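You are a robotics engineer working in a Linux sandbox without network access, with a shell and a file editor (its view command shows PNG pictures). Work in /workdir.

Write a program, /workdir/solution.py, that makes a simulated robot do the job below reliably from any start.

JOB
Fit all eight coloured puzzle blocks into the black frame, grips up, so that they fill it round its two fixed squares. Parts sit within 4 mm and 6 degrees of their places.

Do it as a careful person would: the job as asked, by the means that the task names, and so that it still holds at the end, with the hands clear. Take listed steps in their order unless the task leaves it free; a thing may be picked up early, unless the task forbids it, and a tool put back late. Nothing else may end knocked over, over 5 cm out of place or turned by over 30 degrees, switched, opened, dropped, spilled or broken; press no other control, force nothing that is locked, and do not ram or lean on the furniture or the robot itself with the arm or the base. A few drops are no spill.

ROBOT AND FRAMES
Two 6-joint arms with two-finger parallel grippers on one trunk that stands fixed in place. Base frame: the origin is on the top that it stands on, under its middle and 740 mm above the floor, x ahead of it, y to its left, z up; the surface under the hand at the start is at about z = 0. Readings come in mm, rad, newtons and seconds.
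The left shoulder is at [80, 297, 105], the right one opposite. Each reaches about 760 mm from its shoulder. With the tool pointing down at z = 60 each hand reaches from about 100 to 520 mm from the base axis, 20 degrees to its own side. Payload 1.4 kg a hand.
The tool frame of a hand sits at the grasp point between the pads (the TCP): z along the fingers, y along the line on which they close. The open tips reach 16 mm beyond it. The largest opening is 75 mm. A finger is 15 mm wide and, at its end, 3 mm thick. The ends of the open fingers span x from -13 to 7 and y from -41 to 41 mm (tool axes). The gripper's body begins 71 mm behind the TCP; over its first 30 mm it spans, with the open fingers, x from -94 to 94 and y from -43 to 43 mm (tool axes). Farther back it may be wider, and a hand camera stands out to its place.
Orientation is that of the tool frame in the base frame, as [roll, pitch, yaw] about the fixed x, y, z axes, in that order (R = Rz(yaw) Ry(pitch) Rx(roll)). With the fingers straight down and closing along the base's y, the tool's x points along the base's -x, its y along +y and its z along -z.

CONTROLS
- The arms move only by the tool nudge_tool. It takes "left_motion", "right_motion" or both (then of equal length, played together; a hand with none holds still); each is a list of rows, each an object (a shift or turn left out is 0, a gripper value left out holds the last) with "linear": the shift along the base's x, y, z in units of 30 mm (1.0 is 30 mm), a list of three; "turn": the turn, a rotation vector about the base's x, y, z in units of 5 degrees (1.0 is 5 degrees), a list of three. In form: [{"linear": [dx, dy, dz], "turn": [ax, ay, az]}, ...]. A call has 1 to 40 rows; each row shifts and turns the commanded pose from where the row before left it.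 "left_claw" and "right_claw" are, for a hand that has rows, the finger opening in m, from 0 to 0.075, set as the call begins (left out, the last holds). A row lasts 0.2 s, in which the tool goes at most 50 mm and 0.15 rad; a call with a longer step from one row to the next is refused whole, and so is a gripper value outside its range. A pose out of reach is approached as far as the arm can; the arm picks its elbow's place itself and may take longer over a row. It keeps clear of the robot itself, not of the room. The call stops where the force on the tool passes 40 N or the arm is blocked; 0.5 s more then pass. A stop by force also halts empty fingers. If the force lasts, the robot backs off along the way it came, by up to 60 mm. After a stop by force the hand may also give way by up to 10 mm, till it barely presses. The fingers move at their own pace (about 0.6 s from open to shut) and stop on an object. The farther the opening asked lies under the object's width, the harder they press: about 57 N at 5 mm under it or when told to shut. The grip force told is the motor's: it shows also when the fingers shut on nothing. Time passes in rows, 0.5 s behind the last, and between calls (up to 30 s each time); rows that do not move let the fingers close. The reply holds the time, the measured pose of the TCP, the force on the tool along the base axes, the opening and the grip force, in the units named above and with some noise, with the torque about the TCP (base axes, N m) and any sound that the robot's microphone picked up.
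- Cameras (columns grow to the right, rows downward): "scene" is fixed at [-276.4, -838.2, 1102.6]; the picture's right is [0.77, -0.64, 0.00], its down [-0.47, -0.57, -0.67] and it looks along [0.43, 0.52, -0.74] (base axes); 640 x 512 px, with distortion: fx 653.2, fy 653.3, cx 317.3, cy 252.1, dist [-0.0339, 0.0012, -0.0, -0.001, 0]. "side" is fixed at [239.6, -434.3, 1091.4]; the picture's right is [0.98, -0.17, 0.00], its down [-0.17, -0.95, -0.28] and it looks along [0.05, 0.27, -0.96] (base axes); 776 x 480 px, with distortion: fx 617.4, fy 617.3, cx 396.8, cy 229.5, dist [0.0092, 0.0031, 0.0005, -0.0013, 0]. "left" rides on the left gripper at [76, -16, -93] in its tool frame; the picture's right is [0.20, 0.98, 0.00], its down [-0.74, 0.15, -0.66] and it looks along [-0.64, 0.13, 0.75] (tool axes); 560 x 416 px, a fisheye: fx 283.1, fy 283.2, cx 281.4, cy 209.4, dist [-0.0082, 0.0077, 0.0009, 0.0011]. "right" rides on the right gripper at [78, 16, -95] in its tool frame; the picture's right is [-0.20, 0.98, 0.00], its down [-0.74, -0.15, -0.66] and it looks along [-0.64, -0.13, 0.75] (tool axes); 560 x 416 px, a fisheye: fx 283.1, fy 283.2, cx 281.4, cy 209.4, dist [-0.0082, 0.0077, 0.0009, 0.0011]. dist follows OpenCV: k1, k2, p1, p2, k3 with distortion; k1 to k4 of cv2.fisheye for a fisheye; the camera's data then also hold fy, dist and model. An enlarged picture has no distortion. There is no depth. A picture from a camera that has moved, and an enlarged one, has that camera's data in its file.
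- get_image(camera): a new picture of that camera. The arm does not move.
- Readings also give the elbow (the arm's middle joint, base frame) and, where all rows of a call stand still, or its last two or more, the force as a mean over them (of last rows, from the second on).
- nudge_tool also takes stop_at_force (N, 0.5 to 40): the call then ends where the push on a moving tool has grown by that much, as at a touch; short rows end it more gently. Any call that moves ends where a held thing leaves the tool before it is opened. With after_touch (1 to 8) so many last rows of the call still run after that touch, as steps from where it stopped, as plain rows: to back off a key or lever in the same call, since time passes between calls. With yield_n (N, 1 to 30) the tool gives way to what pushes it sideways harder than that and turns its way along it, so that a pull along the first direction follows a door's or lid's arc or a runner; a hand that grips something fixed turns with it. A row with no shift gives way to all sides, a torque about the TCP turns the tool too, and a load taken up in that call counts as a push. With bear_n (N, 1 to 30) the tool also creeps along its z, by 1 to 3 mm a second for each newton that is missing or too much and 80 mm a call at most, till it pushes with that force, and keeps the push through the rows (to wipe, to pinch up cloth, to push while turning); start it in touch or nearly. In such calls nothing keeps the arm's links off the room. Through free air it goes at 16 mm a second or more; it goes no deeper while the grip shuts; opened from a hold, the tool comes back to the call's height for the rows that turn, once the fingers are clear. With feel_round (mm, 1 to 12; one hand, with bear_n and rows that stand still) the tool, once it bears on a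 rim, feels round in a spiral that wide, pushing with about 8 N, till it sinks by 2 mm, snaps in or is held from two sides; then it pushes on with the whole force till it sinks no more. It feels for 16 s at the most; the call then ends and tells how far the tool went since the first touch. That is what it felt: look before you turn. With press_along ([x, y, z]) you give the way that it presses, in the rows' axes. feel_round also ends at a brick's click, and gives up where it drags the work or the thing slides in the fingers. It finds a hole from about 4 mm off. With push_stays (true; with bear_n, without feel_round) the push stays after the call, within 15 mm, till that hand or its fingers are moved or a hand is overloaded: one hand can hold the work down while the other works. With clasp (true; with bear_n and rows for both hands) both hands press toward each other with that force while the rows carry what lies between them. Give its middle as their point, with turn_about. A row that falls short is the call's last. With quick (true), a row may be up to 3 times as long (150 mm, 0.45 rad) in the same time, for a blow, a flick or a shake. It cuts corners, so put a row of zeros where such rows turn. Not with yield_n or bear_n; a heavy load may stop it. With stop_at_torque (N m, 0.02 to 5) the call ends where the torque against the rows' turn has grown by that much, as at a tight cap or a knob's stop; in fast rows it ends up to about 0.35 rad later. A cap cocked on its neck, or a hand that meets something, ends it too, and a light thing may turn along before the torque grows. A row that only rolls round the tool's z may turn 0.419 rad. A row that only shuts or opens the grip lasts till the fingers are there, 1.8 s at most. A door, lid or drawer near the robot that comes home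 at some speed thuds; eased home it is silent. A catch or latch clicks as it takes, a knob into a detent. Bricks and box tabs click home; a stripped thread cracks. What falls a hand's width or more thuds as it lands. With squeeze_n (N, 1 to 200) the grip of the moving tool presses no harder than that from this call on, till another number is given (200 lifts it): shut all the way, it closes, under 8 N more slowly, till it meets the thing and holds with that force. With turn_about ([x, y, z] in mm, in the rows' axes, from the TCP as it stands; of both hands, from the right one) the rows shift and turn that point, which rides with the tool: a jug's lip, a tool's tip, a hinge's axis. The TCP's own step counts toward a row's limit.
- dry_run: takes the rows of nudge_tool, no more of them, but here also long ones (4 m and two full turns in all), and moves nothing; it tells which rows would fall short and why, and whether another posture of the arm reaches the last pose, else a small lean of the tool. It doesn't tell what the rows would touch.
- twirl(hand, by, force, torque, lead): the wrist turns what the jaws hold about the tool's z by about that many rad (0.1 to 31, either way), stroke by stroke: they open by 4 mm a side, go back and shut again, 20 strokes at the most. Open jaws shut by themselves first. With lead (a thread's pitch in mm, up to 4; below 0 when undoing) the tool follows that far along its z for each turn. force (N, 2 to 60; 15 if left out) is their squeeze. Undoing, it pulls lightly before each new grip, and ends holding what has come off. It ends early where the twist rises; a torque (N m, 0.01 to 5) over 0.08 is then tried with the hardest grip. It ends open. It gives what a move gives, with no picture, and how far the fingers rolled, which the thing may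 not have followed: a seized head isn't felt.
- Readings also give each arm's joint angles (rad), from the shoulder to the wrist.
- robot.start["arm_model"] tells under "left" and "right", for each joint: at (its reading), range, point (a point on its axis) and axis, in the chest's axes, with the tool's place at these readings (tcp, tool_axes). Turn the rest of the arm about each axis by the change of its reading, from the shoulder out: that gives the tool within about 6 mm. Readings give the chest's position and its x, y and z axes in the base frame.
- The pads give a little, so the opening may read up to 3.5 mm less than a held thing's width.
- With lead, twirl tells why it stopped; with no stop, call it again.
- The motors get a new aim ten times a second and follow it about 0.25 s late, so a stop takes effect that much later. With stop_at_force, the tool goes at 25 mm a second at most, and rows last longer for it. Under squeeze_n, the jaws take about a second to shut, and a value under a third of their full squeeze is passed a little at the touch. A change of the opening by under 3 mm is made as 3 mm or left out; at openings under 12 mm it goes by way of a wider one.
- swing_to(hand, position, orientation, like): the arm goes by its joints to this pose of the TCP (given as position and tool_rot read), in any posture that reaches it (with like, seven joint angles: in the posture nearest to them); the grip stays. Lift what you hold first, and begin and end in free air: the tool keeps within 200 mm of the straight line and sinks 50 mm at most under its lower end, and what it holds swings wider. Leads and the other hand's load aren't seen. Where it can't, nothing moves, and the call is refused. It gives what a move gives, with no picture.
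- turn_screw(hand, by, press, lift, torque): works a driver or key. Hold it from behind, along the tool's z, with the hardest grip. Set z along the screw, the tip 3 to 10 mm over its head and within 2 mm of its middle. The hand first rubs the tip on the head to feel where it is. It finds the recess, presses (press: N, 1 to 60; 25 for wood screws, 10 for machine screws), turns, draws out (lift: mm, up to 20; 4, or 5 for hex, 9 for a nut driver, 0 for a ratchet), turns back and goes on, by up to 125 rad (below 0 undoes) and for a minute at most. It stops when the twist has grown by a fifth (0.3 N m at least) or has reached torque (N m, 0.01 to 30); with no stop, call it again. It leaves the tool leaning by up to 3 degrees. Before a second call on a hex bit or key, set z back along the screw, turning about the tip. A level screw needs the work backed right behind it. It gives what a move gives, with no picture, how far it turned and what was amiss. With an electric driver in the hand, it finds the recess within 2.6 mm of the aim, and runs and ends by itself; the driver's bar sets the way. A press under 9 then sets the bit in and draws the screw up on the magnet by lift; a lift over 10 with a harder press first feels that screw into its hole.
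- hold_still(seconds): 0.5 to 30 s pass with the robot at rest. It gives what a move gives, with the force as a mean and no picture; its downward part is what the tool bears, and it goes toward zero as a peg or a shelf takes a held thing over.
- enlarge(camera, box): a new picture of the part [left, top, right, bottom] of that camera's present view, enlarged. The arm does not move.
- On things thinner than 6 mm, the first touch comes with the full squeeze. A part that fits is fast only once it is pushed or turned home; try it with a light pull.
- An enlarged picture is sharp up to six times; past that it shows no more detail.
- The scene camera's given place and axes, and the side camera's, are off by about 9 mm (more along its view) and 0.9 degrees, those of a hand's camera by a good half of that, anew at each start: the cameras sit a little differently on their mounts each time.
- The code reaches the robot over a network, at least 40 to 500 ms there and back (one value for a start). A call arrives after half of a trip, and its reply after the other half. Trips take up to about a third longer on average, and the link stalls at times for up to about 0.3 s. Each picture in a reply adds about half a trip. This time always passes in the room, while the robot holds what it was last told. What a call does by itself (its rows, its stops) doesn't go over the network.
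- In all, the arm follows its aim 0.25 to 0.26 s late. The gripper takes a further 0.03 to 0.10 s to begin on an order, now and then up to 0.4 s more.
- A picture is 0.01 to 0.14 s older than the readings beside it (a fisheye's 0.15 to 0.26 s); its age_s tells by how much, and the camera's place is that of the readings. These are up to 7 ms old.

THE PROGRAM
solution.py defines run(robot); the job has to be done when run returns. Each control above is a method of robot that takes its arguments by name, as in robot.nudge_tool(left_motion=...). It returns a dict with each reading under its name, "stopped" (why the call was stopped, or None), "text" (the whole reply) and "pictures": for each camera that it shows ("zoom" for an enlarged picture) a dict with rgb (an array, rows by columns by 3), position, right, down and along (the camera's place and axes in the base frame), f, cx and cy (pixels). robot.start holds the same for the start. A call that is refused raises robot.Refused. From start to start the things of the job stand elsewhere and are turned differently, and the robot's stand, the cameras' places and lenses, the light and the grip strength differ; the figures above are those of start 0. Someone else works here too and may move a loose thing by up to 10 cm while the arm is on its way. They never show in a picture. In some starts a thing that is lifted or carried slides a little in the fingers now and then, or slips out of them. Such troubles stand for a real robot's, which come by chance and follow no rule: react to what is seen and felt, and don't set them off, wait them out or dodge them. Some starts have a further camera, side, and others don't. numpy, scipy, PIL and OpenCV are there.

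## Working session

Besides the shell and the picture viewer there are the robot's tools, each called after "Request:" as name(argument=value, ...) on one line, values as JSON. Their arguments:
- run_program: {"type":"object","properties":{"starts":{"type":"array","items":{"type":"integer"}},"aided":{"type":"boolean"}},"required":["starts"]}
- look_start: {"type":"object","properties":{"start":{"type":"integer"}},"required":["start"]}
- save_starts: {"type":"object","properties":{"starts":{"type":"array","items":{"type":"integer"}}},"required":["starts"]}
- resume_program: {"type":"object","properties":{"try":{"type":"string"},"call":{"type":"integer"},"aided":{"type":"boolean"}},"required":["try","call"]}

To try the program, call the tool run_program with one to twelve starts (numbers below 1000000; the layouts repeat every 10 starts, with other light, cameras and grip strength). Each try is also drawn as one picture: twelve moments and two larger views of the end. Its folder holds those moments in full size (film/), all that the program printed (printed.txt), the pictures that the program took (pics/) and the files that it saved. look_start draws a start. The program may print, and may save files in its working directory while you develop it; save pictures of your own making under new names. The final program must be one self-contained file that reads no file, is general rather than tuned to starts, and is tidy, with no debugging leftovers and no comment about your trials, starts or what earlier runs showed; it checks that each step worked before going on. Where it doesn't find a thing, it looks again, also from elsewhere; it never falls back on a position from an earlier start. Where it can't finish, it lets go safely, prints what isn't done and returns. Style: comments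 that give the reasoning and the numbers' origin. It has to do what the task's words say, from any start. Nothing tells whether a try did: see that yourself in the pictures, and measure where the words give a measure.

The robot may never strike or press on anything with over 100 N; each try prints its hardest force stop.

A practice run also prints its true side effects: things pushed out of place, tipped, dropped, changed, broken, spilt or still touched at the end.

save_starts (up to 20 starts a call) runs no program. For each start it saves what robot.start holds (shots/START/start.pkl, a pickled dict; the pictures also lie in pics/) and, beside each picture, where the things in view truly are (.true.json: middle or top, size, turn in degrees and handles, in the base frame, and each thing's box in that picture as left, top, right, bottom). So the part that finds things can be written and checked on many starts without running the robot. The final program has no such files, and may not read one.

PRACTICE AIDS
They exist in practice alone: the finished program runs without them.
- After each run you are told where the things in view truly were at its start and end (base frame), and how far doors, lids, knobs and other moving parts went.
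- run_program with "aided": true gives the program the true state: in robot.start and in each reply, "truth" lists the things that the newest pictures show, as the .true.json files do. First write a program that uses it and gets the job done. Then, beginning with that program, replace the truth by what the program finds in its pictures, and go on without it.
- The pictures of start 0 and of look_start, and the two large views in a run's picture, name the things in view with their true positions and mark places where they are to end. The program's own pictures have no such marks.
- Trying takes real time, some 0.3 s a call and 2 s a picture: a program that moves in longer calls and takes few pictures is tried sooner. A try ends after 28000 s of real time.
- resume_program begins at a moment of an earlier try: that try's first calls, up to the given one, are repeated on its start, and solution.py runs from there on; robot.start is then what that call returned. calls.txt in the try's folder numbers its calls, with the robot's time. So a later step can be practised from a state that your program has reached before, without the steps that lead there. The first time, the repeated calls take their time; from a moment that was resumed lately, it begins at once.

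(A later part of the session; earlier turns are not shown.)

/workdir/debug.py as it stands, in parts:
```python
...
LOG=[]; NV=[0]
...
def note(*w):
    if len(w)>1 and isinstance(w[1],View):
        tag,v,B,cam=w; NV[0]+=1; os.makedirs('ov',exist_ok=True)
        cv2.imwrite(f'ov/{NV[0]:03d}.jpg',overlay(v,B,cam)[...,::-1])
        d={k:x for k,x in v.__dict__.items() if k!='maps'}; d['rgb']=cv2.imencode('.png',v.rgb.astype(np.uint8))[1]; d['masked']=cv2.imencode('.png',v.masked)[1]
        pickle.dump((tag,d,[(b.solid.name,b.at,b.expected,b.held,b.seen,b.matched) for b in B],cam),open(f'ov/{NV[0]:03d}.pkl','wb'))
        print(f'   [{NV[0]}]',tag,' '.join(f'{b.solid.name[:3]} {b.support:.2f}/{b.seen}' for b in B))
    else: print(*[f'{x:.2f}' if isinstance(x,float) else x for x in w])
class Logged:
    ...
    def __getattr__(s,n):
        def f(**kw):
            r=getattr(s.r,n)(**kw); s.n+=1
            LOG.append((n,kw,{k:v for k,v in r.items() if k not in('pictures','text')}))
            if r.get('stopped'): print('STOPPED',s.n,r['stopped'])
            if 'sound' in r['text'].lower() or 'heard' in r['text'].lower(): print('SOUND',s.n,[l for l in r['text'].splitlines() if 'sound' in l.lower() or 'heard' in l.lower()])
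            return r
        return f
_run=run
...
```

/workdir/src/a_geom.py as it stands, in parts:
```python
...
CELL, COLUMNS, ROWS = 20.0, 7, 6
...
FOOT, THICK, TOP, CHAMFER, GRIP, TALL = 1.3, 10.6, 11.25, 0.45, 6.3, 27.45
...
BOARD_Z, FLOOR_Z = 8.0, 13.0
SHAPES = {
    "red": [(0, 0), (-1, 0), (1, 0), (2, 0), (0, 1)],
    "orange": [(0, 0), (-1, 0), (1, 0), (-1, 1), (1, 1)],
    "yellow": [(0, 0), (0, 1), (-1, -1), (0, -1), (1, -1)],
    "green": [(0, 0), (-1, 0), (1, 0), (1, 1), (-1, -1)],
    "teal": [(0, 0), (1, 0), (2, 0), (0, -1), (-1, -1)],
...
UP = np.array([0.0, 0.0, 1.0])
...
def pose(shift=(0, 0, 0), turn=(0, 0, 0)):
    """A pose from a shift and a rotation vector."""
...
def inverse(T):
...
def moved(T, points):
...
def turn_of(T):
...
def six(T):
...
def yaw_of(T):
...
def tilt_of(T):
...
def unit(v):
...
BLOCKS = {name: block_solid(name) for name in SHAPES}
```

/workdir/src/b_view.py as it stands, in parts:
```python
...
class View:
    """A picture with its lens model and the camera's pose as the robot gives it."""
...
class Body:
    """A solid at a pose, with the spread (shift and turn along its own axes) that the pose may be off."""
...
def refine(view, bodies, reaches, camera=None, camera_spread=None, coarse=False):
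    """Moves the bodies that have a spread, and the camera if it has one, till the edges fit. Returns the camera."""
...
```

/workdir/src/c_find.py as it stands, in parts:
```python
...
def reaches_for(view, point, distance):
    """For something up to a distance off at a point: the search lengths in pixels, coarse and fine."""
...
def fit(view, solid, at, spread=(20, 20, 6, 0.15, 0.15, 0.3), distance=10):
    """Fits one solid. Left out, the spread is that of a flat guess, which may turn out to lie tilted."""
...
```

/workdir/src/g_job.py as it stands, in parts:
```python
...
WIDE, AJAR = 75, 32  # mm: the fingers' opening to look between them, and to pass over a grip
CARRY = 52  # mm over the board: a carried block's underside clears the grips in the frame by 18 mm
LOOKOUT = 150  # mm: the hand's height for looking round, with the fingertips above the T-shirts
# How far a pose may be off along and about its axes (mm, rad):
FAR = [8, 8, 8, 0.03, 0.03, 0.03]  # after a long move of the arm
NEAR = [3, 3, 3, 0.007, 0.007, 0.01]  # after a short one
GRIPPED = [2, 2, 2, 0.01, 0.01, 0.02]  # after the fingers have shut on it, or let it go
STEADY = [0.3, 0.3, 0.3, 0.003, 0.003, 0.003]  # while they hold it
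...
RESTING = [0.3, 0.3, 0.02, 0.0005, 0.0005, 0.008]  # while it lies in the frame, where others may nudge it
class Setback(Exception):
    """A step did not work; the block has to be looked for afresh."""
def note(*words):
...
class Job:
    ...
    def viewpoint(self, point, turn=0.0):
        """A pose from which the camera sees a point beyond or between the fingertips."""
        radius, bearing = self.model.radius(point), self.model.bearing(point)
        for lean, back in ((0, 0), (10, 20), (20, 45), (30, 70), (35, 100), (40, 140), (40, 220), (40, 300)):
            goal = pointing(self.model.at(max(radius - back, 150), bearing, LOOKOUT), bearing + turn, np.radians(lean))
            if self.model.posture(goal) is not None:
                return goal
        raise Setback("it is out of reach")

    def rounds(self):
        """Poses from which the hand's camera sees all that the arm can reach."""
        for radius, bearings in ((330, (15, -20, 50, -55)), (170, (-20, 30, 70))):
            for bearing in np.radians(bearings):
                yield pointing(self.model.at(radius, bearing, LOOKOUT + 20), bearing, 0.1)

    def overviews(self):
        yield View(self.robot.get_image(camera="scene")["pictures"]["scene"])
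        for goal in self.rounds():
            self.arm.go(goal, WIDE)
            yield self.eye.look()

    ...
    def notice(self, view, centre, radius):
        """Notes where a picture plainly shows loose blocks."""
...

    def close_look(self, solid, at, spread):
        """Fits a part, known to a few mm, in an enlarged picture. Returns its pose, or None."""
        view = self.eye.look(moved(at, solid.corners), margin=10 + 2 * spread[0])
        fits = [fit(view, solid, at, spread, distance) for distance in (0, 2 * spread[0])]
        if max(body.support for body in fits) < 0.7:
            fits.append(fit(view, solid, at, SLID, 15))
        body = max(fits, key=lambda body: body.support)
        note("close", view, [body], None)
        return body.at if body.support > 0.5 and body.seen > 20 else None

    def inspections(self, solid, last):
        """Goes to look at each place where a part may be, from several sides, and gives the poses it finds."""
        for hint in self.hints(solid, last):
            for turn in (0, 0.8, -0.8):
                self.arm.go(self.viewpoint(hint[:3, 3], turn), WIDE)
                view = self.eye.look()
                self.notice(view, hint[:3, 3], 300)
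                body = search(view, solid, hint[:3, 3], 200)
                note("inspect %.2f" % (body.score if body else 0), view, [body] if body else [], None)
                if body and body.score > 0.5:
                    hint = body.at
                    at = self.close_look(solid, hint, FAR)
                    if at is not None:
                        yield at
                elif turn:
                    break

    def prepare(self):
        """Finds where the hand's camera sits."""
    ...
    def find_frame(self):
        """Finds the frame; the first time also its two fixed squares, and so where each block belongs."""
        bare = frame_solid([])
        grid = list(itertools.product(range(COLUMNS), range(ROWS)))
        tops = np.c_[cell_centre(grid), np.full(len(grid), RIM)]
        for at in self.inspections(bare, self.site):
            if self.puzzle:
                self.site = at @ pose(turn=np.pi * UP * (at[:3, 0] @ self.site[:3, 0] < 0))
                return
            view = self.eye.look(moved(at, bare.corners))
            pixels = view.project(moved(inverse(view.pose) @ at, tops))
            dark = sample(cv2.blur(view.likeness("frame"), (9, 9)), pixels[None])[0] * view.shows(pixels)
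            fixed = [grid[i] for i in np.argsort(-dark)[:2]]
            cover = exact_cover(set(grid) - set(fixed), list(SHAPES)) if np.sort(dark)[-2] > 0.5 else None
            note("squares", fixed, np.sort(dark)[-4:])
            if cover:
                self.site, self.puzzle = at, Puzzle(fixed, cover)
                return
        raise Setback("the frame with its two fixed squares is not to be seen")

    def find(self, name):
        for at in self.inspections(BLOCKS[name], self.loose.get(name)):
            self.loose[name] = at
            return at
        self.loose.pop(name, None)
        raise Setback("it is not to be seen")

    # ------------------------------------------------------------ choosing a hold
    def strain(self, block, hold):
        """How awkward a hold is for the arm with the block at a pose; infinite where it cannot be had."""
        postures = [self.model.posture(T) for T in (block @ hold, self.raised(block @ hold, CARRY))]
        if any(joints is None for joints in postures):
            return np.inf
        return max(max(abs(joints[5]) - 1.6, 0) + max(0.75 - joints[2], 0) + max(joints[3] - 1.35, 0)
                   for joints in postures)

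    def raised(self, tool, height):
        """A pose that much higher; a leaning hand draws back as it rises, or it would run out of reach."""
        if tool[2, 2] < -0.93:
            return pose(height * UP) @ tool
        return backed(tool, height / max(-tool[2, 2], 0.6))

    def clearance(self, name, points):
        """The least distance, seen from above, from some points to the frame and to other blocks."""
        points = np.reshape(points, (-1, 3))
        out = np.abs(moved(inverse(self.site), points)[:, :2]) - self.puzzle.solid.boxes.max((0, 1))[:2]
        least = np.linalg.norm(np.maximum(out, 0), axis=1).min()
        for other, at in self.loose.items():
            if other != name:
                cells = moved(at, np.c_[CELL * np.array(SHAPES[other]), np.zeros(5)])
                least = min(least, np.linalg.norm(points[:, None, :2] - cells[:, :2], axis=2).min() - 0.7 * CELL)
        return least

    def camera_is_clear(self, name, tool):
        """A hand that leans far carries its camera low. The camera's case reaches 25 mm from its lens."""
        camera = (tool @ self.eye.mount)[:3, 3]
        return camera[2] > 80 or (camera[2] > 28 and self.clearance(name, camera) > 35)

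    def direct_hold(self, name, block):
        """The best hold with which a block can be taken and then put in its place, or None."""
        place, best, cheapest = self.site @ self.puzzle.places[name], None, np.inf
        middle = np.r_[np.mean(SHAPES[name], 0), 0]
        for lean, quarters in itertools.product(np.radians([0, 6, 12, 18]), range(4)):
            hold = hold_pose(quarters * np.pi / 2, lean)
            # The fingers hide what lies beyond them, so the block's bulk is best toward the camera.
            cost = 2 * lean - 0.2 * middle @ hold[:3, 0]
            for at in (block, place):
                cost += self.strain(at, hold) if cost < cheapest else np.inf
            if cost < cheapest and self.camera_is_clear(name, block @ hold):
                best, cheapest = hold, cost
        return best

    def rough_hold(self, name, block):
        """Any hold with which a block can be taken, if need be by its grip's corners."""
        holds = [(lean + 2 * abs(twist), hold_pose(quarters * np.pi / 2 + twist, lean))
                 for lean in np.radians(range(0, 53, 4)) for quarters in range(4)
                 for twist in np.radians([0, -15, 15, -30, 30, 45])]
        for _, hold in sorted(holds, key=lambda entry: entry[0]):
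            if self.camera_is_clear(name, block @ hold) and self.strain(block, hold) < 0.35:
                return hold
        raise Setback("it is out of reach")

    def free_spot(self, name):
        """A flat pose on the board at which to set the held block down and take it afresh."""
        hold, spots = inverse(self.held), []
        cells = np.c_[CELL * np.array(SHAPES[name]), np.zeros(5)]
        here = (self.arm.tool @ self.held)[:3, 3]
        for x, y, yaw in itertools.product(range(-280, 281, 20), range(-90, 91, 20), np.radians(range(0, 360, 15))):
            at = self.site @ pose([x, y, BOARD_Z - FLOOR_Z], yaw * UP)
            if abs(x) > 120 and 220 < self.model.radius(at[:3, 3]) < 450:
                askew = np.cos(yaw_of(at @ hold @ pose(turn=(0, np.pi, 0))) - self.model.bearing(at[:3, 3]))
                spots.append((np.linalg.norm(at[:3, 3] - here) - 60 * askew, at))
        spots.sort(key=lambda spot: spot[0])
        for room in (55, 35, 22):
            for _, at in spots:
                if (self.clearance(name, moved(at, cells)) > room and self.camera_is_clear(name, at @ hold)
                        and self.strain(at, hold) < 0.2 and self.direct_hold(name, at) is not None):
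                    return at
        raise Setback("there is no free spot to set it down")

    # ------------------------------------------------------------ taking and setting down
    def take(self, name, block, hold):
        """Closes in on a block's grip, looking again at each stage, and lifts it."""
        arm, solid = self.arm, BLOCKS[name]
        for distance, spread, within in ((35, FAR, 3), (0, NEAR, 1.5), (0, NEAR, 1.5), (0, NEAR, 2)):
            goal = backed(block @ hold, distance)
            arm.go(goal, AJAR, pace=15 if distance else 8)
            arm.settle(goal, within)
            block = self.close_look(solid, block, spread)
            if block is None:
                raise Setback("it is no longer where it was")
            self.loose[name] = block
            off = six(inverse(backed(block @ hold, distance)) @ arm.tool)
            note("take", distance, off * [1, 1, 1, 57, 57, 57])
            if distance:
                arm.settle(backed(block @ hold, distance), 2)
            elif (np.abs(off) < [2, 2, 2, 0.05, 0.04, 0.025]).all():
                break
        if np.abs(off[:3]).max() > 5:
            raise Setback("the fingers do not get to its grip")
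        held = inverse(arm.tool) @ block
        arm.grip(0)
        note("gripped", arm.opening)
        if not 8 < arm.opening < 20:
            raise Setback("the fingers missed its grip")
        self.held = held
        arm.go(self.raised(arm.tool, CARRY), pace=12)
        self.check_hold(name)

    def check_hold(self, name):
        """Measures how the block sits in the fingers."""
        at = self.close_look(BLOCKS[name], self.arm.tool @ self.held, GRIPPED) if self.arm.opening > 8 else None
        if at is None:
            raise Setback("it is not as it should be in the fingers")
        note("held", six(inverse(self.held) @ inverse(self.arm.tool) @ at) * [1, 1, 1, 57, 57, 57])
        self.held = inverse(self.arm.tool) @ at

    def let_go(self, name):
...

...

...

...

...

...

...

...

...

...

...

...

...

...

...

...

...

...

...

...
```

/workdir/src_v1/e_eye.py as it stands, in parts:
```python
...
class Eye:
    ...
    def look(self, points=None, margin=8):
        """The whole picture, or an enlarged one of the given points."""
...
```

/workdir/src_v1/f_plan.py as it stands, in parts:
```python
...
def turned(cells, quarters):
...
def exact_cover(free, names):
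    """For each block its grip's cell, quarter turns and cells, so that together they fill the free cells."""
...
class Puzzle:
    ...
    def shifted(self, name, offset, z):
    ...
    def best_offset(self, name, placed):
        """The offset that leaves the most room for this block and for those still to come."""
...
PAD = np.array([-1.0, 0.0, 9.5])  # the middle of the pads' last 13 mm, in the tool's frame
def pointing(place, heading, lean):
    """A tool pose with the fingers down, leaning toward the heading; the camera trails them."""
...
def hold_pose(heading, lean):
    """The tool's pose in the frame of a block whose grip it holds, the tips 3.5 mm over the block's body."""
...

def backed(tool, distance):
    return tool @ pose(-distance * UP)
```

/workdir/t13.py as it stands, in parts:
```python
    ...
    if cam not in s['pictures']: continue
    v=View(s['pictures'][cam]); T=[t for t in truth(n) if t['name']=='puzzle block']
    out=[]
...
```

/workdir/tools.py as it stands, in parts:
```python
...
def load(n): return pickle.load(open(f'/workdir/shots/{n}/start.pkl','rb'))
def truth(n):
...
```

```bash
cd /workdir && python3 - <<'E'
from dev import *
grid=set(itertools.product(range(7),range(6)))
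for fixed in ([(2,2),(6,5)],[(4,3),(0,0)]):
    c=exact_cover(grid-set(fixed),list(SHAPES)); 
    G=[[' #']*7 for _ in range(6)]
    for n,(cell,q,cells) in c.items():
        for x,y in cells: G[y][x]=' '+(n[0].upper() if (x,y)==tuple(cell) else n[0])
    print('\n'.join(''.join(r) for r in G[::-1]));print()
def count(free,names):
    if not names: return 1
    first=min(free); t=0
    for name in names:
        seen=set()
        for q in range(4):
            shape=turned(SHAPES[name],q); x,y=np.subtract(first,min(shape)); cells=frozenset((x+dx,y+dy) for dx,dy in shape)
            if cells<=free and cells not in seen: seen.add(cells); t+=count(free-cells,[n for n in names if n!=name])
    return t
print(count(grid-{(2,2),(6,5)},list(SHAPES)))
for s in range(10):
    T=truth(s); B=[t for t in T if t['name']=='puzzle block']
    print(s,[(round(np.hypot(t['centre'][0]-60,t['centre'][1]+300)),t['tilt']) for t in B])
E
sed -n 1,45p runs/009_start3/printed.txt | cut -c1-180
```

```text
 p p p T t t #
 P w t t y y y
 p w W w w Y r
 o o # g g y r
 O b B b G r R
 o o b b g g r

 r g g b b o o
 R r G b B b O
 r y g g # o o
 r Y w w W w p
 y y y t t w P
 # t t T p p p

1
0 [(379, 16), (442, 0), (268, 0), (143, 12), (528, 0), (356, 0), (391, 0), (597, 15)]
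1 [(394, 0), (482, 0), (333, 0), (283, 0), (546, 0), (471, 0), (179, 12), (626, 0)]
2 [(385, 9), (468, 0), (583, 0), (325, 0), (546, 0), (500, 0), (236, 0), (316, 21)]
3 [(553, 9), (426, 0), (217, 0), (496, 0), (340, 0), (298, 0), (156, 0), (395, 0)]
4 [(380, 10), (442, 0), (556, 0), (341, 0), (526, 13), (384, 12), (221, 0), (654, 0)]
5 [(312, 0), (447, 0), (487, 0), (160, 12), (507, 0), (531, 0), (157, 0), (566, 0)]
6 [(341, 13), (427, 0), (456, 0), (221, 0), (538, 0), (520, 0), (406, 0), (606, 0)]
7 [(432, 7), (373, 0), (459, 0), (345, 0), (519, 0), (241, 0), (219, 0), (606, 0)]
8 [(346, 34), (397, 0), (196, 14), (236, 0), (445, 0), (503, 0), (182, 0), (311, 0)]
9 [(282, 0), (448, 0), (579, 0), (348, 11), (479, 0), (515, 0), (419, 0), (284, 0)]
   [1] inspect 0.95 fra 0.95/297
   [2] close fra 0.91/676
squares [(2, 2), (6, 5)] [0.   0.   0.56 1.  ]
   [3] inspect 0.94 pur 0.94/108
   [4] close pur 0.90/172
BLOCK purple [ 176.56 -175.96    7.94    0.03   -0.01   -0.4 ] True
   [5] close pur 0.96/163
take 35 [-0.68 -3.21 -1.93 -0.7   0.64  0.27]
   [6] close pur 0.91/213
take 0 [-3.06 -0.55 -0.43  0.88 -0.84 -0.12]
   [7] close pur 0.90/213
take 0 [-0.51  0.28 -0.65  0.66 -0.24 -0.39]
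gripped 12.00
   [8] close pur 0.94/146
held [ 0.01 -0.03 -0.03  0.21 -0.08  0.03]
   [9] sight fra 0.95/418 pur 0.94/115
   [10] sight fra 0.94/362 pur 0.91/143
   [11] sight fra 0.97/306 pur 0.93/142
gate purple [-0.54  3.08  0.08] 14.74 0.14 [-0.14  0.14  0.03] 0.66
   trim 5 [ 0.26 -0.11  0.08]
   [12] sight fra 0.96/309 pur 0.93/144
gate purple [-0.42 -0.4   0.1 ] 14.19 0.58 [-0.14  0.14  0.03] 0.66
   [13] sight fra 0.99/296 pur 0.90/127
entered purple [-0.45 -0.07  0.07] 7.49 1.37
   trim 4 [ 0.4   0.12 -0.15]
   trim 6 [ 0.13 -0.39 -0.03]
   [14] sight fra 0.98/321 pur 0.89/118
floor purple [-0.02 -1.02 -0.22] 1.20 2.27
   [15] sight fra 0.95/465 pur 0.99/92
seat purple 0.99 [0.22 1.4  0.15] | pur [-0.03 -1.2  -0.29]
   [16] inspect 1.00 blu 1.00/115
   [17] close blu 0.90/172
BLOCK blue [ 263.3  -386.17    5.98   -0.02   -0.03   -0.26] True
   [18] close blu 0.84/186
take 35 [ 0.53 -0.05  0.64 -0.18  0.16  0.63]
   [19] close blu 0.82/190
take 0 [-1.79 -0.07 -0.55 -0.07 -0.28 -0.12]
gripped 12.00
   [20] close blu 0.80/127
held [-0.74 -0.17  0.42 -0.13  0.04 -0.4 ]
   [21] sight fra 0.97/374 pur 0.90/81 blu 0.93/94
   [22] sight fra 0.95/278 pur 1.00/32 blu 0.91/113
   [23] sight fra 0.93/230 pur 1.00/31 blu 0.93/116
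gate blue [-0.19  0.66 -0.03] 15.92 0.27 [ 0.02 -0.34  0.31] 0.41
   trim 1 [ 0.19 -0.17 -0.09]
```

```bash
cd /workdir && cp -r src src_v2 && cat > src/d_arm.py <<'E'


# ---------------------------------------------------------------- the arm
ELBOW = 0.45  # rad: the elbow is straight at 0.24, and near there the robot no longer follows the rows
FRICTION = np.array([5.5, 24, 16, 15, 12, 14.5]) / 1000  # rad: how far a slowly turning joint trails its aim


class Kinematics:
    """The six turning joints of one arm, from robot.start["arm_model"]."""

    def __init__(self, start, side):
        model, chest = start["arm_model"][side], np.array(start["chest position"])
        self.used = [i for i, (low, high) in enumerate(model["range"]) if high > low]
        self.zero = np.array(model["at"])[self.used]
        self.low, self.high = np.array(model["range"])[self.used].T
        self.low[2] = ELBOW
        self.points = np.array(model["point"])[self.used] + chest
        self.axes = unit(np.array(model["axis"])[self.used])
        self.tool = pose(np.array(model["tcp"]) + chest)
        self.tool[:3, :3] = Rotation.from_matrix(np.array(model["tool_axes"]).T).as_matrix()

    def chain(self, joints):
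        """The tool's pose, and each joint's point and axis."""
        T, points, axes = np.eye(4), np.zeros((6, 3)), np.zeros((6, 3))
        for i, angle in enumerate(joints - self.zero):
            points[i], axes[i] = T[:3, :3] @ self.points[i] + T[:3, 3], T[:3, :3] @ self.axes[i]
            step = pose(turn=self.axes[i] * angle)
            step[:3, 3] = self.points[i] - step[:3, :3] @ self.points[i]
            T = T @ step
        return T @ self.tool, points, axes

    def forward(self, joints):
        return self.chain(joints)[0]

    def solve(self, goal, joints, margin=0.0):
        """Joint angles for a pose, starting from the given ones, and the miss that is left (mm; 1 rad is 200)."""
        lever, last = np.array([1, 1, 1, 200, 200, 200]), np.inf
        for _ in range(40):
            T, points, axes = self.chain(joints)
            miss = lever * np.r_[goal[:3, 3] - T[:3, 3], cv2.Rodrigues(goal[:3, :3] @ T[:3, :3].T)[0].ravel()]
            size = np.linalg.norm(miss)
            if size < 0.005 or abs(last - size) < 0.002 * size:
                break
            J = np.r_[np.cross(axes, T[:3, 3] - points).T, axes.T] * lever[:, None]
            step = np.linalg.solve(J.T @ J + 20 * np.eye(6), J.T @ miss)
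            joints = np.clip(joints + step / max(1, np.abs(step).max() / 0.5), self.low + margin, self.high - margin)
            last = size
        return joints, size

    def posture(self, goal):
        """Joint angles for a pose with some travel to spare in every joint, or None."""
        seed = np.array([self.bearing(goal[:3, 3]), 0.5, 1.3, 1.3, np.pi / 2, 0.0])
        joints, miss = self.solve(goal, seed, margin=0.07)
        return joints if miss < 0.5 else None

    def fine_turns(self, goal, point, joints):
        """The turns of shoulder and wrist that take a point of the tool to its place at a pose, and square the yaw."""
        turns, chosen = np.zeros(6), [1, 3, 4, 5]
        for _ in range(3):
            T, points, axes = self.chain(joints + turns)
            J = np.r_[np.cross(axes, moved(T, point) - points).T, axes.T[2:]]
            miss = np.r_[moved(goal, point) - moved(T, point), turn_of(goal @ inverse(T))[2]]
            turns[chosen] += np.linalg.lstsq(J[:, chosen], miss, rcond=None)[0]
        return turns

    def bearing(self, point):
        return np.arctan2(*(point - self.points[0])[1::-1])

    def radius(self, point):
        return np.hypot(*(point - self.points[0])[:2])

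    def at(self, radius, bearing, z):
        return np.array([*(self.points[0, :2] + radius * np.array([np.cos(bearing), np.sin(bearing)])), z])

    def tipped(self, tool, height):
        """The pose to which the shoulder joint alone lifts the tool by about that height."""
        bearing = self.bearing(tool[:3, 3])
        pivot = self.at(self.radius(self.points[1]), bearing, self.points[1, 2])
        turn = np.array([np.sin(bearing), -np.cos(bearing), 0]) * height / np.hypot(*(tool[:3, 3] - pivot)[:2])
        return pose(pivot, turn) @ pose(-pivot) @ tool

    def raised(self, tool, height):
        """A pose that much higher: straight up near the base; far out the reach would not last for that."""
        return pose(height * UP) @ tool if self.radius(tool[:3, 3]) < 340 else self.tipped(tool, height)


class Stopped(Exception):
    """The robot ended a move early."""


class Arm:
    """Moves one arm by its joints. Friction leaves each joint short of its aim, so the aims lead by as much."""

    def __init__(self, robot, side):
        self.robot, self.side = robot, side
        self.model = Kinematics(robot.start, side)
        self.read(robot.start)
        self.aim = self.joints  # the commanded posture, which no reading tells

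    def read(self, reply):
        side = self.side
        self.tool = pose(reply[side + "_position"])
        self.tool[:3, :3] = Rotation.from_euler("xyz", reply[side + "_tool_rot"]).as_matrix()
        # The pose is told more finely than the joint angles are.
        self.angles = list(reply[side + "_joint angles"])
        self.joints = self.model.solve(self.tool, np.array(self.angles)[self.model.used])[0]
        self.opening = reply[side + "_grip_width"]

    def friction(self, joints):
        """It grows with the weight that the shoulder and the wrist hold out."""
        tool = self.model.forward(joints)
        lever = self.model.radius(moved(tool, -70 * UP))
        return FRICTION * [1, 0.1 + lever / 465, 1, 1 + 0.6 * np.hypot(*tool[:2, 2]), 1, 1]

    def anchor(self):
        """Rows only shift the commanded pose; a swing to where the tool stands sets it outright."""
        aim = self.joints
        try:
            self.read(self.robot.swing_to(hand=self.side, position=self.tool[:3, 3].tolist(), like=self.angles,
                                          orientation=Rotation.from_matrix(self.tool[:3, :3]).as_euler("xyz").tolist()))
            self.aim = aim
        except self.robot.Refused:
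            note("ANCHOR REFUSED")

    def play(self, aims, opening=None):
        """Runs through joint aims, a row each, or several where one would be too long."""
        rows, poses = [], [self.model.forward(joints) for joints in (self.aim, *aims)]
        for a, b in zip(poses, poses[1:]):
            shift, turn = b[:3, 3] - a[:3, 3], turn_of(b @ inverse(a))
            count = int(max(np.linalg.norm(shift) / 45, np.linalg.norm(turn) / 0.14)) + 1
            rows += [{"linear": (shift / 30 / count).tolist(), "turn": (np.degrees(turn) / 5 / count).tolist()}] * count
        claw = {} if opening is None else {self.side + "_claw": opening / 1000}
        for first in range(0, len(rows), 40):
            reply = self.robot.nudge_tool(**{self.side + "_motion": rows[first:first + 40]}, **claw)
            self.read(reply)
            if reply["stopped"]:
                self.aim = self.joints
                raise Stopped(reply["stopped"])
        self.aim = aims[-1]

    def follow(self, path, opening=None, lead=None):
        """Takes the joints themselves along a path of postures and leaves them at rest."""
        path = np.array(path)
        way = np.sign(np.diff(path, axis=0, prepend=[self.joints])) * (np.abs(path - self.joints).max(0) > 0.001)
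        leads = way * ([self.friction(joints) for joints in path] if lead is None else lead)
        aims = np.clip(path + leads, self.model.low, self.model.high)
        # The slack is taken up first, so that all joints set off together, and given back last, so that none creeps.
        self.play([self.joints + 0.7 * leads[0], *aims, aims[-1], aims[-1], path[-1]], opening)

    def line(self, goal, pace):
        """Postures to a pose, about `pace` mm apart; the tool swings round the shoulder and eases in and out."""
        model = self.model
        last = model.posture(goal)
        last = model.solve(goal, self.joints, margin=0.05)[0] if last is None else last
        ends = [(model.radius(p), model.bearing(p), p[2]) for p in (self.tool[:3, 3], model.forward(last)[:3, 3])]
        length = max(np.linalg.norm(goal[:3, 3] - self.tool[:3, 3]), 250 * np.abs(last - self.joints).max())
        path = []
        for share in (1 - np.cos(np.linspace(0, np.pi, int(1.2 * length / pace) + 4)[1:-1])) / 2:
            joints = self.joints + share * (last - self.joints)
            between = model.forward(joints)
            between[:3, 3] = model.at(*np.average(ends, 0, [1 - share, share]))
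            fitted, miss = model.solve(between, joints, margin=0.03)
            path.append(fitted if miss < 1 else joints)
        return path + [last]

    def go(self, goal, opening=None, pace=25):
        """A move through free air. Where the robot has cut it short to spare itself, the aim is set anew."""
        self.follow(self.line(goal, pace), opening)
        note("      go", (self.aim - self.joints) * 1000, six(inverse(goal) @ self.tool) * [1, 1, 1, 57, 57, 57])
        if np.abs(self.aim - self.joints).max() > 0.025:
            self.anchor()

    def inch(self, goal, point, lower=True):
        """Works a point of the tool to its place at a nearby pose, in steps of 4 mm at most. Tells whether it got there.

        Base and elbow stick the worst, so they rest. The wrist sets place and yaw, and the shoulder the
        height; without `lower` the wrist only makes ready for that. A joint that falls short is led
        farther the next time, up to a push of about 5 N."""
        friction, lever = self.friction(self.joints), self.model.radius(self.tool[:3, 3])
        lead, least = 0.8 * friction, [1, 1.0 / lever if lower else 1, 1, 0.0015, 0.0018, 0.004]
        for _ in range(12):
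            turns = self.model.fine_turns(goal, point, self.joints)
            turns *= np.abs(turns) > least
            note("      inch", turns * 1000, lead * 1000)
            if not turns.any():
                return True
            turns /= max(1, abs(turns[1]) * lever / 4, np.abs(turns).max() / 0.03)
            target = self.joints + turns
            self.follow(np.linspace(self.joints, target, 3 + int(np.abs(turns).max() / 0.008))[1:], lead=lead)
            short = np.sign(turns) * (target - self.joints)
            blocked = (lead >= friction + 0.012) & (short > 0.7 * np.abs(turns))
            if blocked[1] or (blocked.any() and not turns[1]):
                break
            lead = np.clip(lead + 1.2 * short, 0.5 * friction, friction + 0.012)
        return False

    def grip(self, opening):
        """Moves the fingers while the joints rest."""
        self.play([self.joints] * 5, opening)
E
python3 - <<'E'
import re
p='/workdir/src/g_job.py'; s=open(p).read()
a=s.index("    # ------------------------------------------------------------ choosing a hold")
s=s[:a]+'''    # ------------------------------------------------------------ choosing a hold
    def strain(self, tool):
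        """How awkward a pose is for the arm: near the end of a joint, or stretched. Infinite out of reach."""
        joints = self.model.posture(tool)
        if joints is None:
            return np.inf
        return max(abs(joints[5]) - 1.6, 0) + max(0.95 - joints[2], 0) + 2 * max(joints[3] - 1.35, 0)

    def clearance(self, name, points):
        """The least distance, seen from above, from some points to the frame and to other blocks."""
        points = np.reshape(points, (-1, 3))
        out = np.abs(moved(inverse(self.site), points)[:, :2]) - self.puzzle.solid.boxes.max((0, 1))[:2]
        least = np.linalg.norm(np.maximum(out, 0), axis=1).min()
        for other, at in self.loose.items():
            if other != name:
                cells = moved(at, np.c_[CELL * np.array(SHAPES[other]), np.zeros(5)])
                least = min(least, np.linalg.norm(points[:, None, :2] - cells[:, :2], axis=2).min() - 0.7 * CELL)
        return least

    def camera_is_clear(self, name, block, hold):
        """A hand that leans far carries its camera low. The camera's case reaches 18 mm from its lens."""
        camera = (block @ hold @ self.eye.mount)[:3, 3]
        height = camera[2] - block[2, 3] - 18
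        return height > TALL + 15 or (height > 8 and self.clearance(name, camera) > 35)

    def direct_hold(self, name, block):
        """The best hold with which a block can be taken and then put in its place, or None."""
        place, best, cheapest = self.site @ self.puzzle.places[name], None, 1.5
        middle = np.r_[np.mean(SHAPES[name], 0), 0]
        for lean, quarters in itertools.product(np.radians([0, 6, 12, 18]), range(4)):
            hold = hold_pose(quarters * np.pi / 2, lean)
            # The fingers hide what lies beyond them, so the block's bulk is best toward the camera.
            cost = 2 * lean - 0.2 * middle @ hold[:3, 0]
            for at in (block, place):
                cost += self.strain(at @ hold) if cost < cheapest else np.inf
            if cost < cheapest and self.camera_is_clear(name, block, hold):
                best, cheapest = hold, cost
        return best

    def rough_hold(self, name, block):
        """The best hold with which a block can be taken at all, if need be by its grip's corners."""
        best, cheapest = None, np.inf
        for twist, lean, quarters in itertools.product(np.radians([0, -12, 12, -24, 24, -35, 35, 45]),
                                                       np.radians(range(0, 57, 4)), range(4)):
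            hold, cost = hold_pose(quarters * np.pi / 2 + twist, lean), lean + abs(twist)
            if cost < cheapest and self.camera_is_clear(name, block, hold):
                cost += self.strain(block @ hold)
                if cost < cheapest:
                    best, cheapest = hold, cost
        if best is None:
            raise Setback("it is out of reach")
        note("rough", six(best) * [1, 1, 1, 57, 57, 57], np.degrees(np.pi - tilt_of(best)), self.model.posture(block @ best))
        return best

    def free_spot(self, name):
        """The tool's pose for setting the held block down on the board, where a better hold can be had."""
        cells = np.c_[CELL * np.array(SHAPES[name]), np.zeros(5)]
        here = (self.arm.tool @ self.held)[:3, 3]
        # A block that hangs too far askew is set down as if it hung straight; it then tips flat.
        for hold in (inverse(self.held), hold_pose(yaw_of(inverse(self.held) @ pointing(0, 0, 0)), 0)):
            spots = []
            for x, y, yaw in itertools.product(range(-280, 281, 20), range(-80, 81, 20), np.radians(range(0, 360, 15))):
                at = self.site @ pose([x, y, BOARD_Z - FLOOR_Z], yaw * UP)
                if abs(x) > 120 and 220 < self.model.radius(at[:3, 3]) < 440:
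                    ahead = np.cos(yaw_of(at @ hold @ pointing(0, 0, 0)) - self.model.bearing(at[:3, 3]))
                    spots.append((np.linalg.norm(at[:3, 3] - here) - 60 * ahead, at))
            spots.sort(key=lambda spot: spot[0])
            for room, (_, at) in itertools.product((50, 35, 22), spots):
                if (self.clearance(name, moved(at, cells)) > room and self.camera_is_clear(name, at, hold)
                        and self.strain(at @ hold) < 0.1 and self.direct_hold(name, at) is not None):
                    return at @ hold
        raise Setback("there is no free spot to set it down")

    # ------------------------------------------------------------ taking and setting down
    def take(self, name, block, hold):
        """Closes in on a block's grip, looking again at each stage, and lifts it."""
        arm, spread, height = self.arm, FAR, 35
        for _ in range(6):
            goal = self.model.raised(block @ hold, height)
            arm.go(goal, AJAR, pace=20 if spread is FAR else 6)
            block = self.close_look(BLOCKS[name], block, spread)
            if block is None:
                raise Setback("it is no longer where it was")
            self.loose[name], spread = block, NEAR
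            off = np.abs(six(inverse(arm.tool) @ self.model.raised(block @ hold, height)))
            note("take", height, off * [1, 1, 1, 57, 57, 57])
            if height < 35 and (off < [7, 5, 9, 0.06, 0.06, 0.06]).all():
                break
            if height == 35 and (off < [15, 12, 20, 0.15, 0.15, 0.15]).all():
                arm.anchor()
                height = 7
        else:
            raise Setback("the hand does not get over its grip")
        arm.inch(block @ hold, PAD)
        note("at grip", six(inverse(block @ hold) @ arm.tool) * [1, 1, 1, 57, 57, 57])
        if np.linalg.norm(moved(arm.tool, PAD) - moved(block @ hold, PAD)) > 4:
            raise Setback("the fingers do not get to its grip")
        held = inverse(arm.tool) @ block
        arm.grip(0)
        note("gripped", arm.opening)
        if not 8 < arm.opening < 18.3:  # the grip's diagonal is 17.8 mm, the body's least width 19.2
            raise Setback("the fingers missed its grip")
        self.held = held
        arm.go(self.model.raised(arm.tool, CARRY), pace=10)
        self.check_hold(name)

    def check_hold(self, name):
        """Measures how the block sits in the fingers; they may have turned it square to themselves."""
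        twist = (yaw_of(inverse(self.held) @ pointing(0, 0, 0)) + np.pi / 4) % (np.pi / 2) - np.pi / 4
        shares = np.linspace(0, 1, 1 + int(abs(twist) / 0.15))
        at = self.close_look(BLOCKS[name], self.arm.tool @ self.held, GRIPPED, twist * shares)
        if at is None or self.arm.opening < 8:
            raise Setback("it is not as it should be in the fingers")
        note("held", six(inverse(self.held) @ inverse(self.arm.tool) @ at) * [1, 1, 1, 57, 57, 57])
        self.held = inverse(self.arm.tool) @ at

    def let_go(self, name):
        self.loose[name] = self.arm.tool @ self.held
        self.held = None
        self.arm.grip(AJAR)
        self.arm.go(self.model.raised(self.arm.tool, 45), pace=10)

    def set_down(self, name):
        """Puts the held block on a free spot."""
        goal = self.free_spot(name)
        self.arm.go(self.model.raised(goal, CARRY))
        self.arm.go(self.model.tipped(goal, 12), pace=8)
        self.touch_down()
        self.let_go(name)

    def touch_down(self):
        """Lowers the held block till the arm's readings show that it follows no more."""
        for _ in range(12):
            if not self.arm.inch(self.model.tipped(self.arm.tool, -20), PAD):
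                return
        raise Setback("it found nothing to stand on")

    # ------------------------------------------------------------ fitting
    def sight(self, name=None, spread=NEAR, margin=22):
        """Fits the frame, the placed blocks and the held one in one picture of a block's place, or of all places."""
        arm = self.arm
        corners = (moved(self.puzzle.places[name], BLOCKS[name].corners) if name else self.puzzle.solid.corners)
        rim = np.array(list(itertools.product((-margin, margin), (-margin, margin), [0])))
        points = moved(self.site, corners.reshape(-1, 1, 3) + rim).reshape(-1, 3)
        fixed = [Body(self.puzzle.solid, np.eye(4)), *(Body(BLOCKS[other], at) for other, at in self.placed.items())]
        own = [] if self.held is None else [Body(BLOCKS[name], self.in_frame(), held=True)]
        for body in own:
            points = np.r_[points, moved(self.site @ body.at, body.solid.corners).reshape(-1, 3)]
        view = self.eye.look(points, margin=4)
        coarse, fine = reaches_for(view, points.mean(0), 2 * spread[0])
        camera = refine(view, fixed + own, coarse, inverse(self.site) @ view.pose, spread, coarse=True)
        for body in fixed[1:] + own:
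            body.spread = STEADY if body.held else GRIPPED if name in (None, body.solid.name) else RESTING
        camera = refine(view, fixed + own, fine, camera, NEAR)
        note("sight", view, fixed + own, camera)
        if sum(body.matched for body in fixed) < 0.45 * sum(body.seen for body in fixed):
            raise Setback("the frame is not where it was expected")
        self.site = view.pose @ inverse(camera)
        self.placed.update({body.solid.name: body.at for body in fixed[1:] if body.support > 0.5})
        for body in own:
            self.held = inverse(arm.tool) @ self.site @ body.at
            if body.support < 0.65:
                self.check_hold(name)
        return fixed[1:]

    def in_frame(self):
        """The held block's pose in the frame."""
        return inverse(self.site) @ self.arm.tool @ self.held

    def aim_at(self, name, height):
        """The tool's pose that holds the block over the middle of the room left for it, and the block's middle."""
        at = self.puzzle.shifted(name, self.puzzle.best_offset(name, self.placed), height)
        goal = self.site @ at @ inverse(self.held)
        if goal[2, 2] > -0.85 or self.model.solve(goal, self.arm.joints, 0.04)[1] > 2 and self.model.posture(goal) is None:
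            raise Setback("it has turned too far in the fingers")
        return goal, moved(self.held, np.r_[np.mean(SHAPES[name], 0) * CELL, 0])

    def report(self, word, name):
        at, target = self.in_frame(), self.puzzle.best_offset(name, self.placed)
        note(word, name, (self.puzzle.offset(name, at) - target) * [1, 1, 57], "z", moved(at, np.r_[np.mean(SHAPES[name], 0) * CELL, 0])[2], "tilt", np.degrees(tilt_of(at)),
             "target", target * [1, 1, 57], self.puzzle.room(name, self.puzzle.shifted(name, target, 0), self.placed))

    def line_up(self, name):
        """Holds the block 3 mm over its hole, so that the shoulder joint alone will sink it through the chamfers."""
        arm, far = self.arm, True
        for _ in range(6):
            if far:
                # Sinking tips the block; it starts tipped back, to be level when it is two thirds in.
                arm.go(self.model.tipped(self.aim_at(name, 4)[0], TOP - 1), pace=6)
            else:
                arm.inch(*self.aim_at(name, GATE), lower=False)
            self.sight(name)
            turns = np.abs(self.model.fine_turns(*self.aim_at(name, GATE), arm.joints))
            self.report("gate %s" % (turns * 1000), name)
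            if (turns[3:] < [0.0025, 0.003, 0.009]).all():  # half a millimetre at the block's ends
                return
            far = turns[3:5].max() > 0.03

    def sink(self, name):
        """Lowers the lined-up block to the frame's floor. Tells whether it got there."""
        self.arm.inch(*self.aim_at(name, GATE - 1))
        self.report("entered", name)
        if self.in_frame()[2, 3] < GATE + 1:
            self.arm.inch(*self.aim_at(name, -1))
        self.sight(name)
        self.report("floor", name)
        return moved(self.in_frame(), np.r_[np.mean(SHAPES[name], 0) * CELL, 0])[2] < 2.5

    def fit_in(self, name):
        self.arm.go(self.model.raised(self.aim_at(name, 0)[0], CARRY - 5))
        self.sight(name, FAR, margin=45)
        self.arm.anchor()
        self.arm.go(self.model.raised(self.aim_at(name, 0)[0], TALL + 5), pace=6)
        self.sight(name, margin=30)
        for _ in range(5):
            self.line_up(name)
            if self.sink(name):
                break
        else:
            raise Setback("it does not go in")
        offset = self.puzzle.offset(name, self.in_frame())
        self.let_go(name)
        del self.loose[name]
        self.placed[name] = self.puzzle.shifted(name, offset, 0)
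        self.check_seats(name)

    def is_seated(self, name, at):
        """No corner of the block is over 3.5 mm from its place; that leaves it under 6 degrees, too."""
        corners = BLOCKS[name].corners
        return np.abs(moved(at, corners) - moved(self.puzzle.places[name], corners)).max() < 3.5

    def check_seats(self, name=None, spread=NEAR):
        """Looks whether a block, or each one, sits in its place; one that does not counts as loose again."""
        amiss = []
        for body in self.sight(name, spread, margin=50 if name else 5):
            other = body.solid.name
            if name in (None, other):
                note("seat", other, body.support, body.at[2, 3], np.degrees(tilt_of(body.at)), "|", *(f"{n[:3]} {self.puzzle.offset(n, T) * [1, 1, 57]}" for n, T in self.placed.items() if name or n == other))
                if body.support > 0.5 and self.is_seated(other, body.at):
                    self.placed[other] = self.puzzle.shifted(other, self.puzzle.offset(other, body.at), 0)
                else:
                    self.loose[other] = self.site @ self.placed.pop(other)
                    amiss.append(other)
        if amiss:
            raise Setback(f"not seen in its place: {', '.join(amiss)}")

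    # ------------------------------------------------------------ the whole job
    def advance(self, name):
        """Takes a block to its place or, where one hold cannot do that, to a spot from which one can."""
        block = self.find(name)
        hold = self.direct_hold(name, block)
        note("BLOCK", name, six(block), hold is not None and (np.degrees(np.pi - tilt_of(hold)), self.model.posture(block @ hold)))
        if hold is None:
            self.take(name, block, self.rough_hold(name, block))
            self.set_down(name)
        else:
            self.take(name, block, hold)
            self.fit_in(name)

    def back_off(self, name):
        """Lifts the hand clear after a setback. A block that is still in the fingers stays there."""
        arm = self.arm
        fallen = None if self.held is None else arm.tool @ self.held
        try:
            arm.grip(0 if self.held is not None else max(arm.opening, AJAR))
            arm.go(self.model.raised(arm.tool, np.clip(100 - arm.tool[2, 3], 0, CARRY)), pace=10)
            arm.anchor()
        except (Stopped, self.robot.Refused):
            pass
        if self.held is not None and arm.opening < 8:
            self.held, self.loose[name] = None, pose([*fallen[:2, 3], BOARD_Z])

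    def work(self):
        self.prepare()
        self.notice(View(self.robot.start["pictures"]["scene"]), self.model.at(280, 0.3, 0), 500)
        tries, name, unsure = dict.fromkeys(BLOCKS, 0), None, True

        def urgency(other):
            """A block is kept at for three tries; else the nearest goes first, which clears the way to the far ones."""
            return tries[other] // 3, other != name, self.model.radius(self.loose[other][:3, 3]) if other in self.loose else 1000

        for _ in range(30):
            left = [other for other in BLOCKS if other not in self.placed and tries[other] < 4]
            try:
                if unsure:
                    self.find_frame()
                    unsure = False
                if self.held is not None:
                    self.set_down(name)
                elif left:
                    name = min(left, key=urgency)
                    tries[name] += 1
                    self.advance(name)
                else:
                    self.travel(self.viewpoint(self.site[:3, 3]))
                    self.check_seats(spread=FAR)
                    break
            except (Setback, Stopped, self.robot.Refused) as trouble:
                print(f"Setback with the {name or 'frame'} block: {trouble}")
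                self.back_off(name)
                unsure = True
        note("DONE", len(self.placed))


def run(robot):
    Job(robot).work()
'''
s=s.replace('''    def overviews(self):''','''    def travel(self, goal):
        self.arm.go(goal, WIDE if self.held is None else None)

    def overviews(self):''')
s=s.replace("self.arm.go(goal, WIDE)\n            yield","self.travel(goal)\n            yield").replace("self.arm.go(self.viewpoint(hint[:3, 3], turn), WIDE)","self.travel(self.viewpoint(hint[:3, 3], turn))")
s=s.replace("bearing, 0.1)","bearing, 0.2)")
s=s.replace('''    def close_look(self, solid, at, spread):
        """Fits a part, known to a few mm, in an enlarged picture. Returns its pose, or None."""
        view = self.eye.look(moved(at, solid.corners), margin=10 + 2 * spread[0])
        fits = [fit(view, solid, at, spread, distance) for distance in (0, 2 * spread[0])]
''','''    def close_look(self, solid, at, spread, twists=(0,)):
        """Fits a part, known to a few mm, in an enlarged picture. Returns its pose, or None."""
        starts = [at @ pose(turn=twist * UP) for twist in twists]
        view = self.eye.look([moved(start, solid.corners) for start in starts], margin=10 + 2 * spread[0])
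        fits = [fit(view, solid, start, spread, distance) for start in starts for distance in (0, 2 * spread[0])]
''')
s=s.replace("if np.sort(dark)[-2] > 0.5 else None","if np.sort(dark)[-2] > 0.25 + np.sort(dark)[-3] else None")
s=s.replace("LOOKOUT = 150","GATE = THICK - 2  # mm over the frame's floor: here a sinking block's chamfers have passed those round its hole\nLOOKOUT = 150")
s=s.replace("            if self.model.posture(goal) is not None:\n                return goal","            if self.strain(goal) < 0.4:\n                return goal")
open(p,'w').write(s)
p='/workdir/src/f_plan.py'; s=open(p).read()
s=s[:s.index("\n\ndef backed")]
open(p,'w').write(s)
p='/workdir/debug.py'; s=open(p).read()
s=s.replace("            return r\n","""            odd=[l[:250] for l in r['text'].splitlines() if not l.startswith(('left_','right','chest','t:','stopped'))]
            if odd and n in('nudge_tool','swing_to'): print('TEXT',s.n,odd)
            return r
""").replace("if k not in('pictures','text')","if k not in('pictures','text')")
s=s.replace("    else: print(*[f'{x:.2f}' if isinstance(x,float) else x for x in w])","    else: print(*[f'{x:.2f}' if isinstance(x,float) else x for x in w],f'#{len(LOG)}')")
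open(p,'w').write(s)
E
python3 - <<'E'
import sys; sys.path.insert(0,'/workdir')
from dev import *
M=Kinematics(load(0),'right')
T=pointing(M.at(400,.3,38),.3,0); q=M.posture(T); print(q, M.posture(M.tipped(T,30))-q, M.tipped(T,30)[:3,3]-T[:3,3])
print(yaw_of(hold_pose(.3,.5)@pointing(0,0,0)))
print(M.fine_turns(pose((1,2,-5),)@T,PAD,q))
E
sh build.sh
```

```text
[0.3   0.715 1.2   1.227 1.571 0.   ] [ 0.    -0.079 -0.     0.     0.     0.   ] [ 3.925  1.214 30.178]
0.3
[ 0.     0.012  0.    -0.01  -0.009 -0.   ]
```

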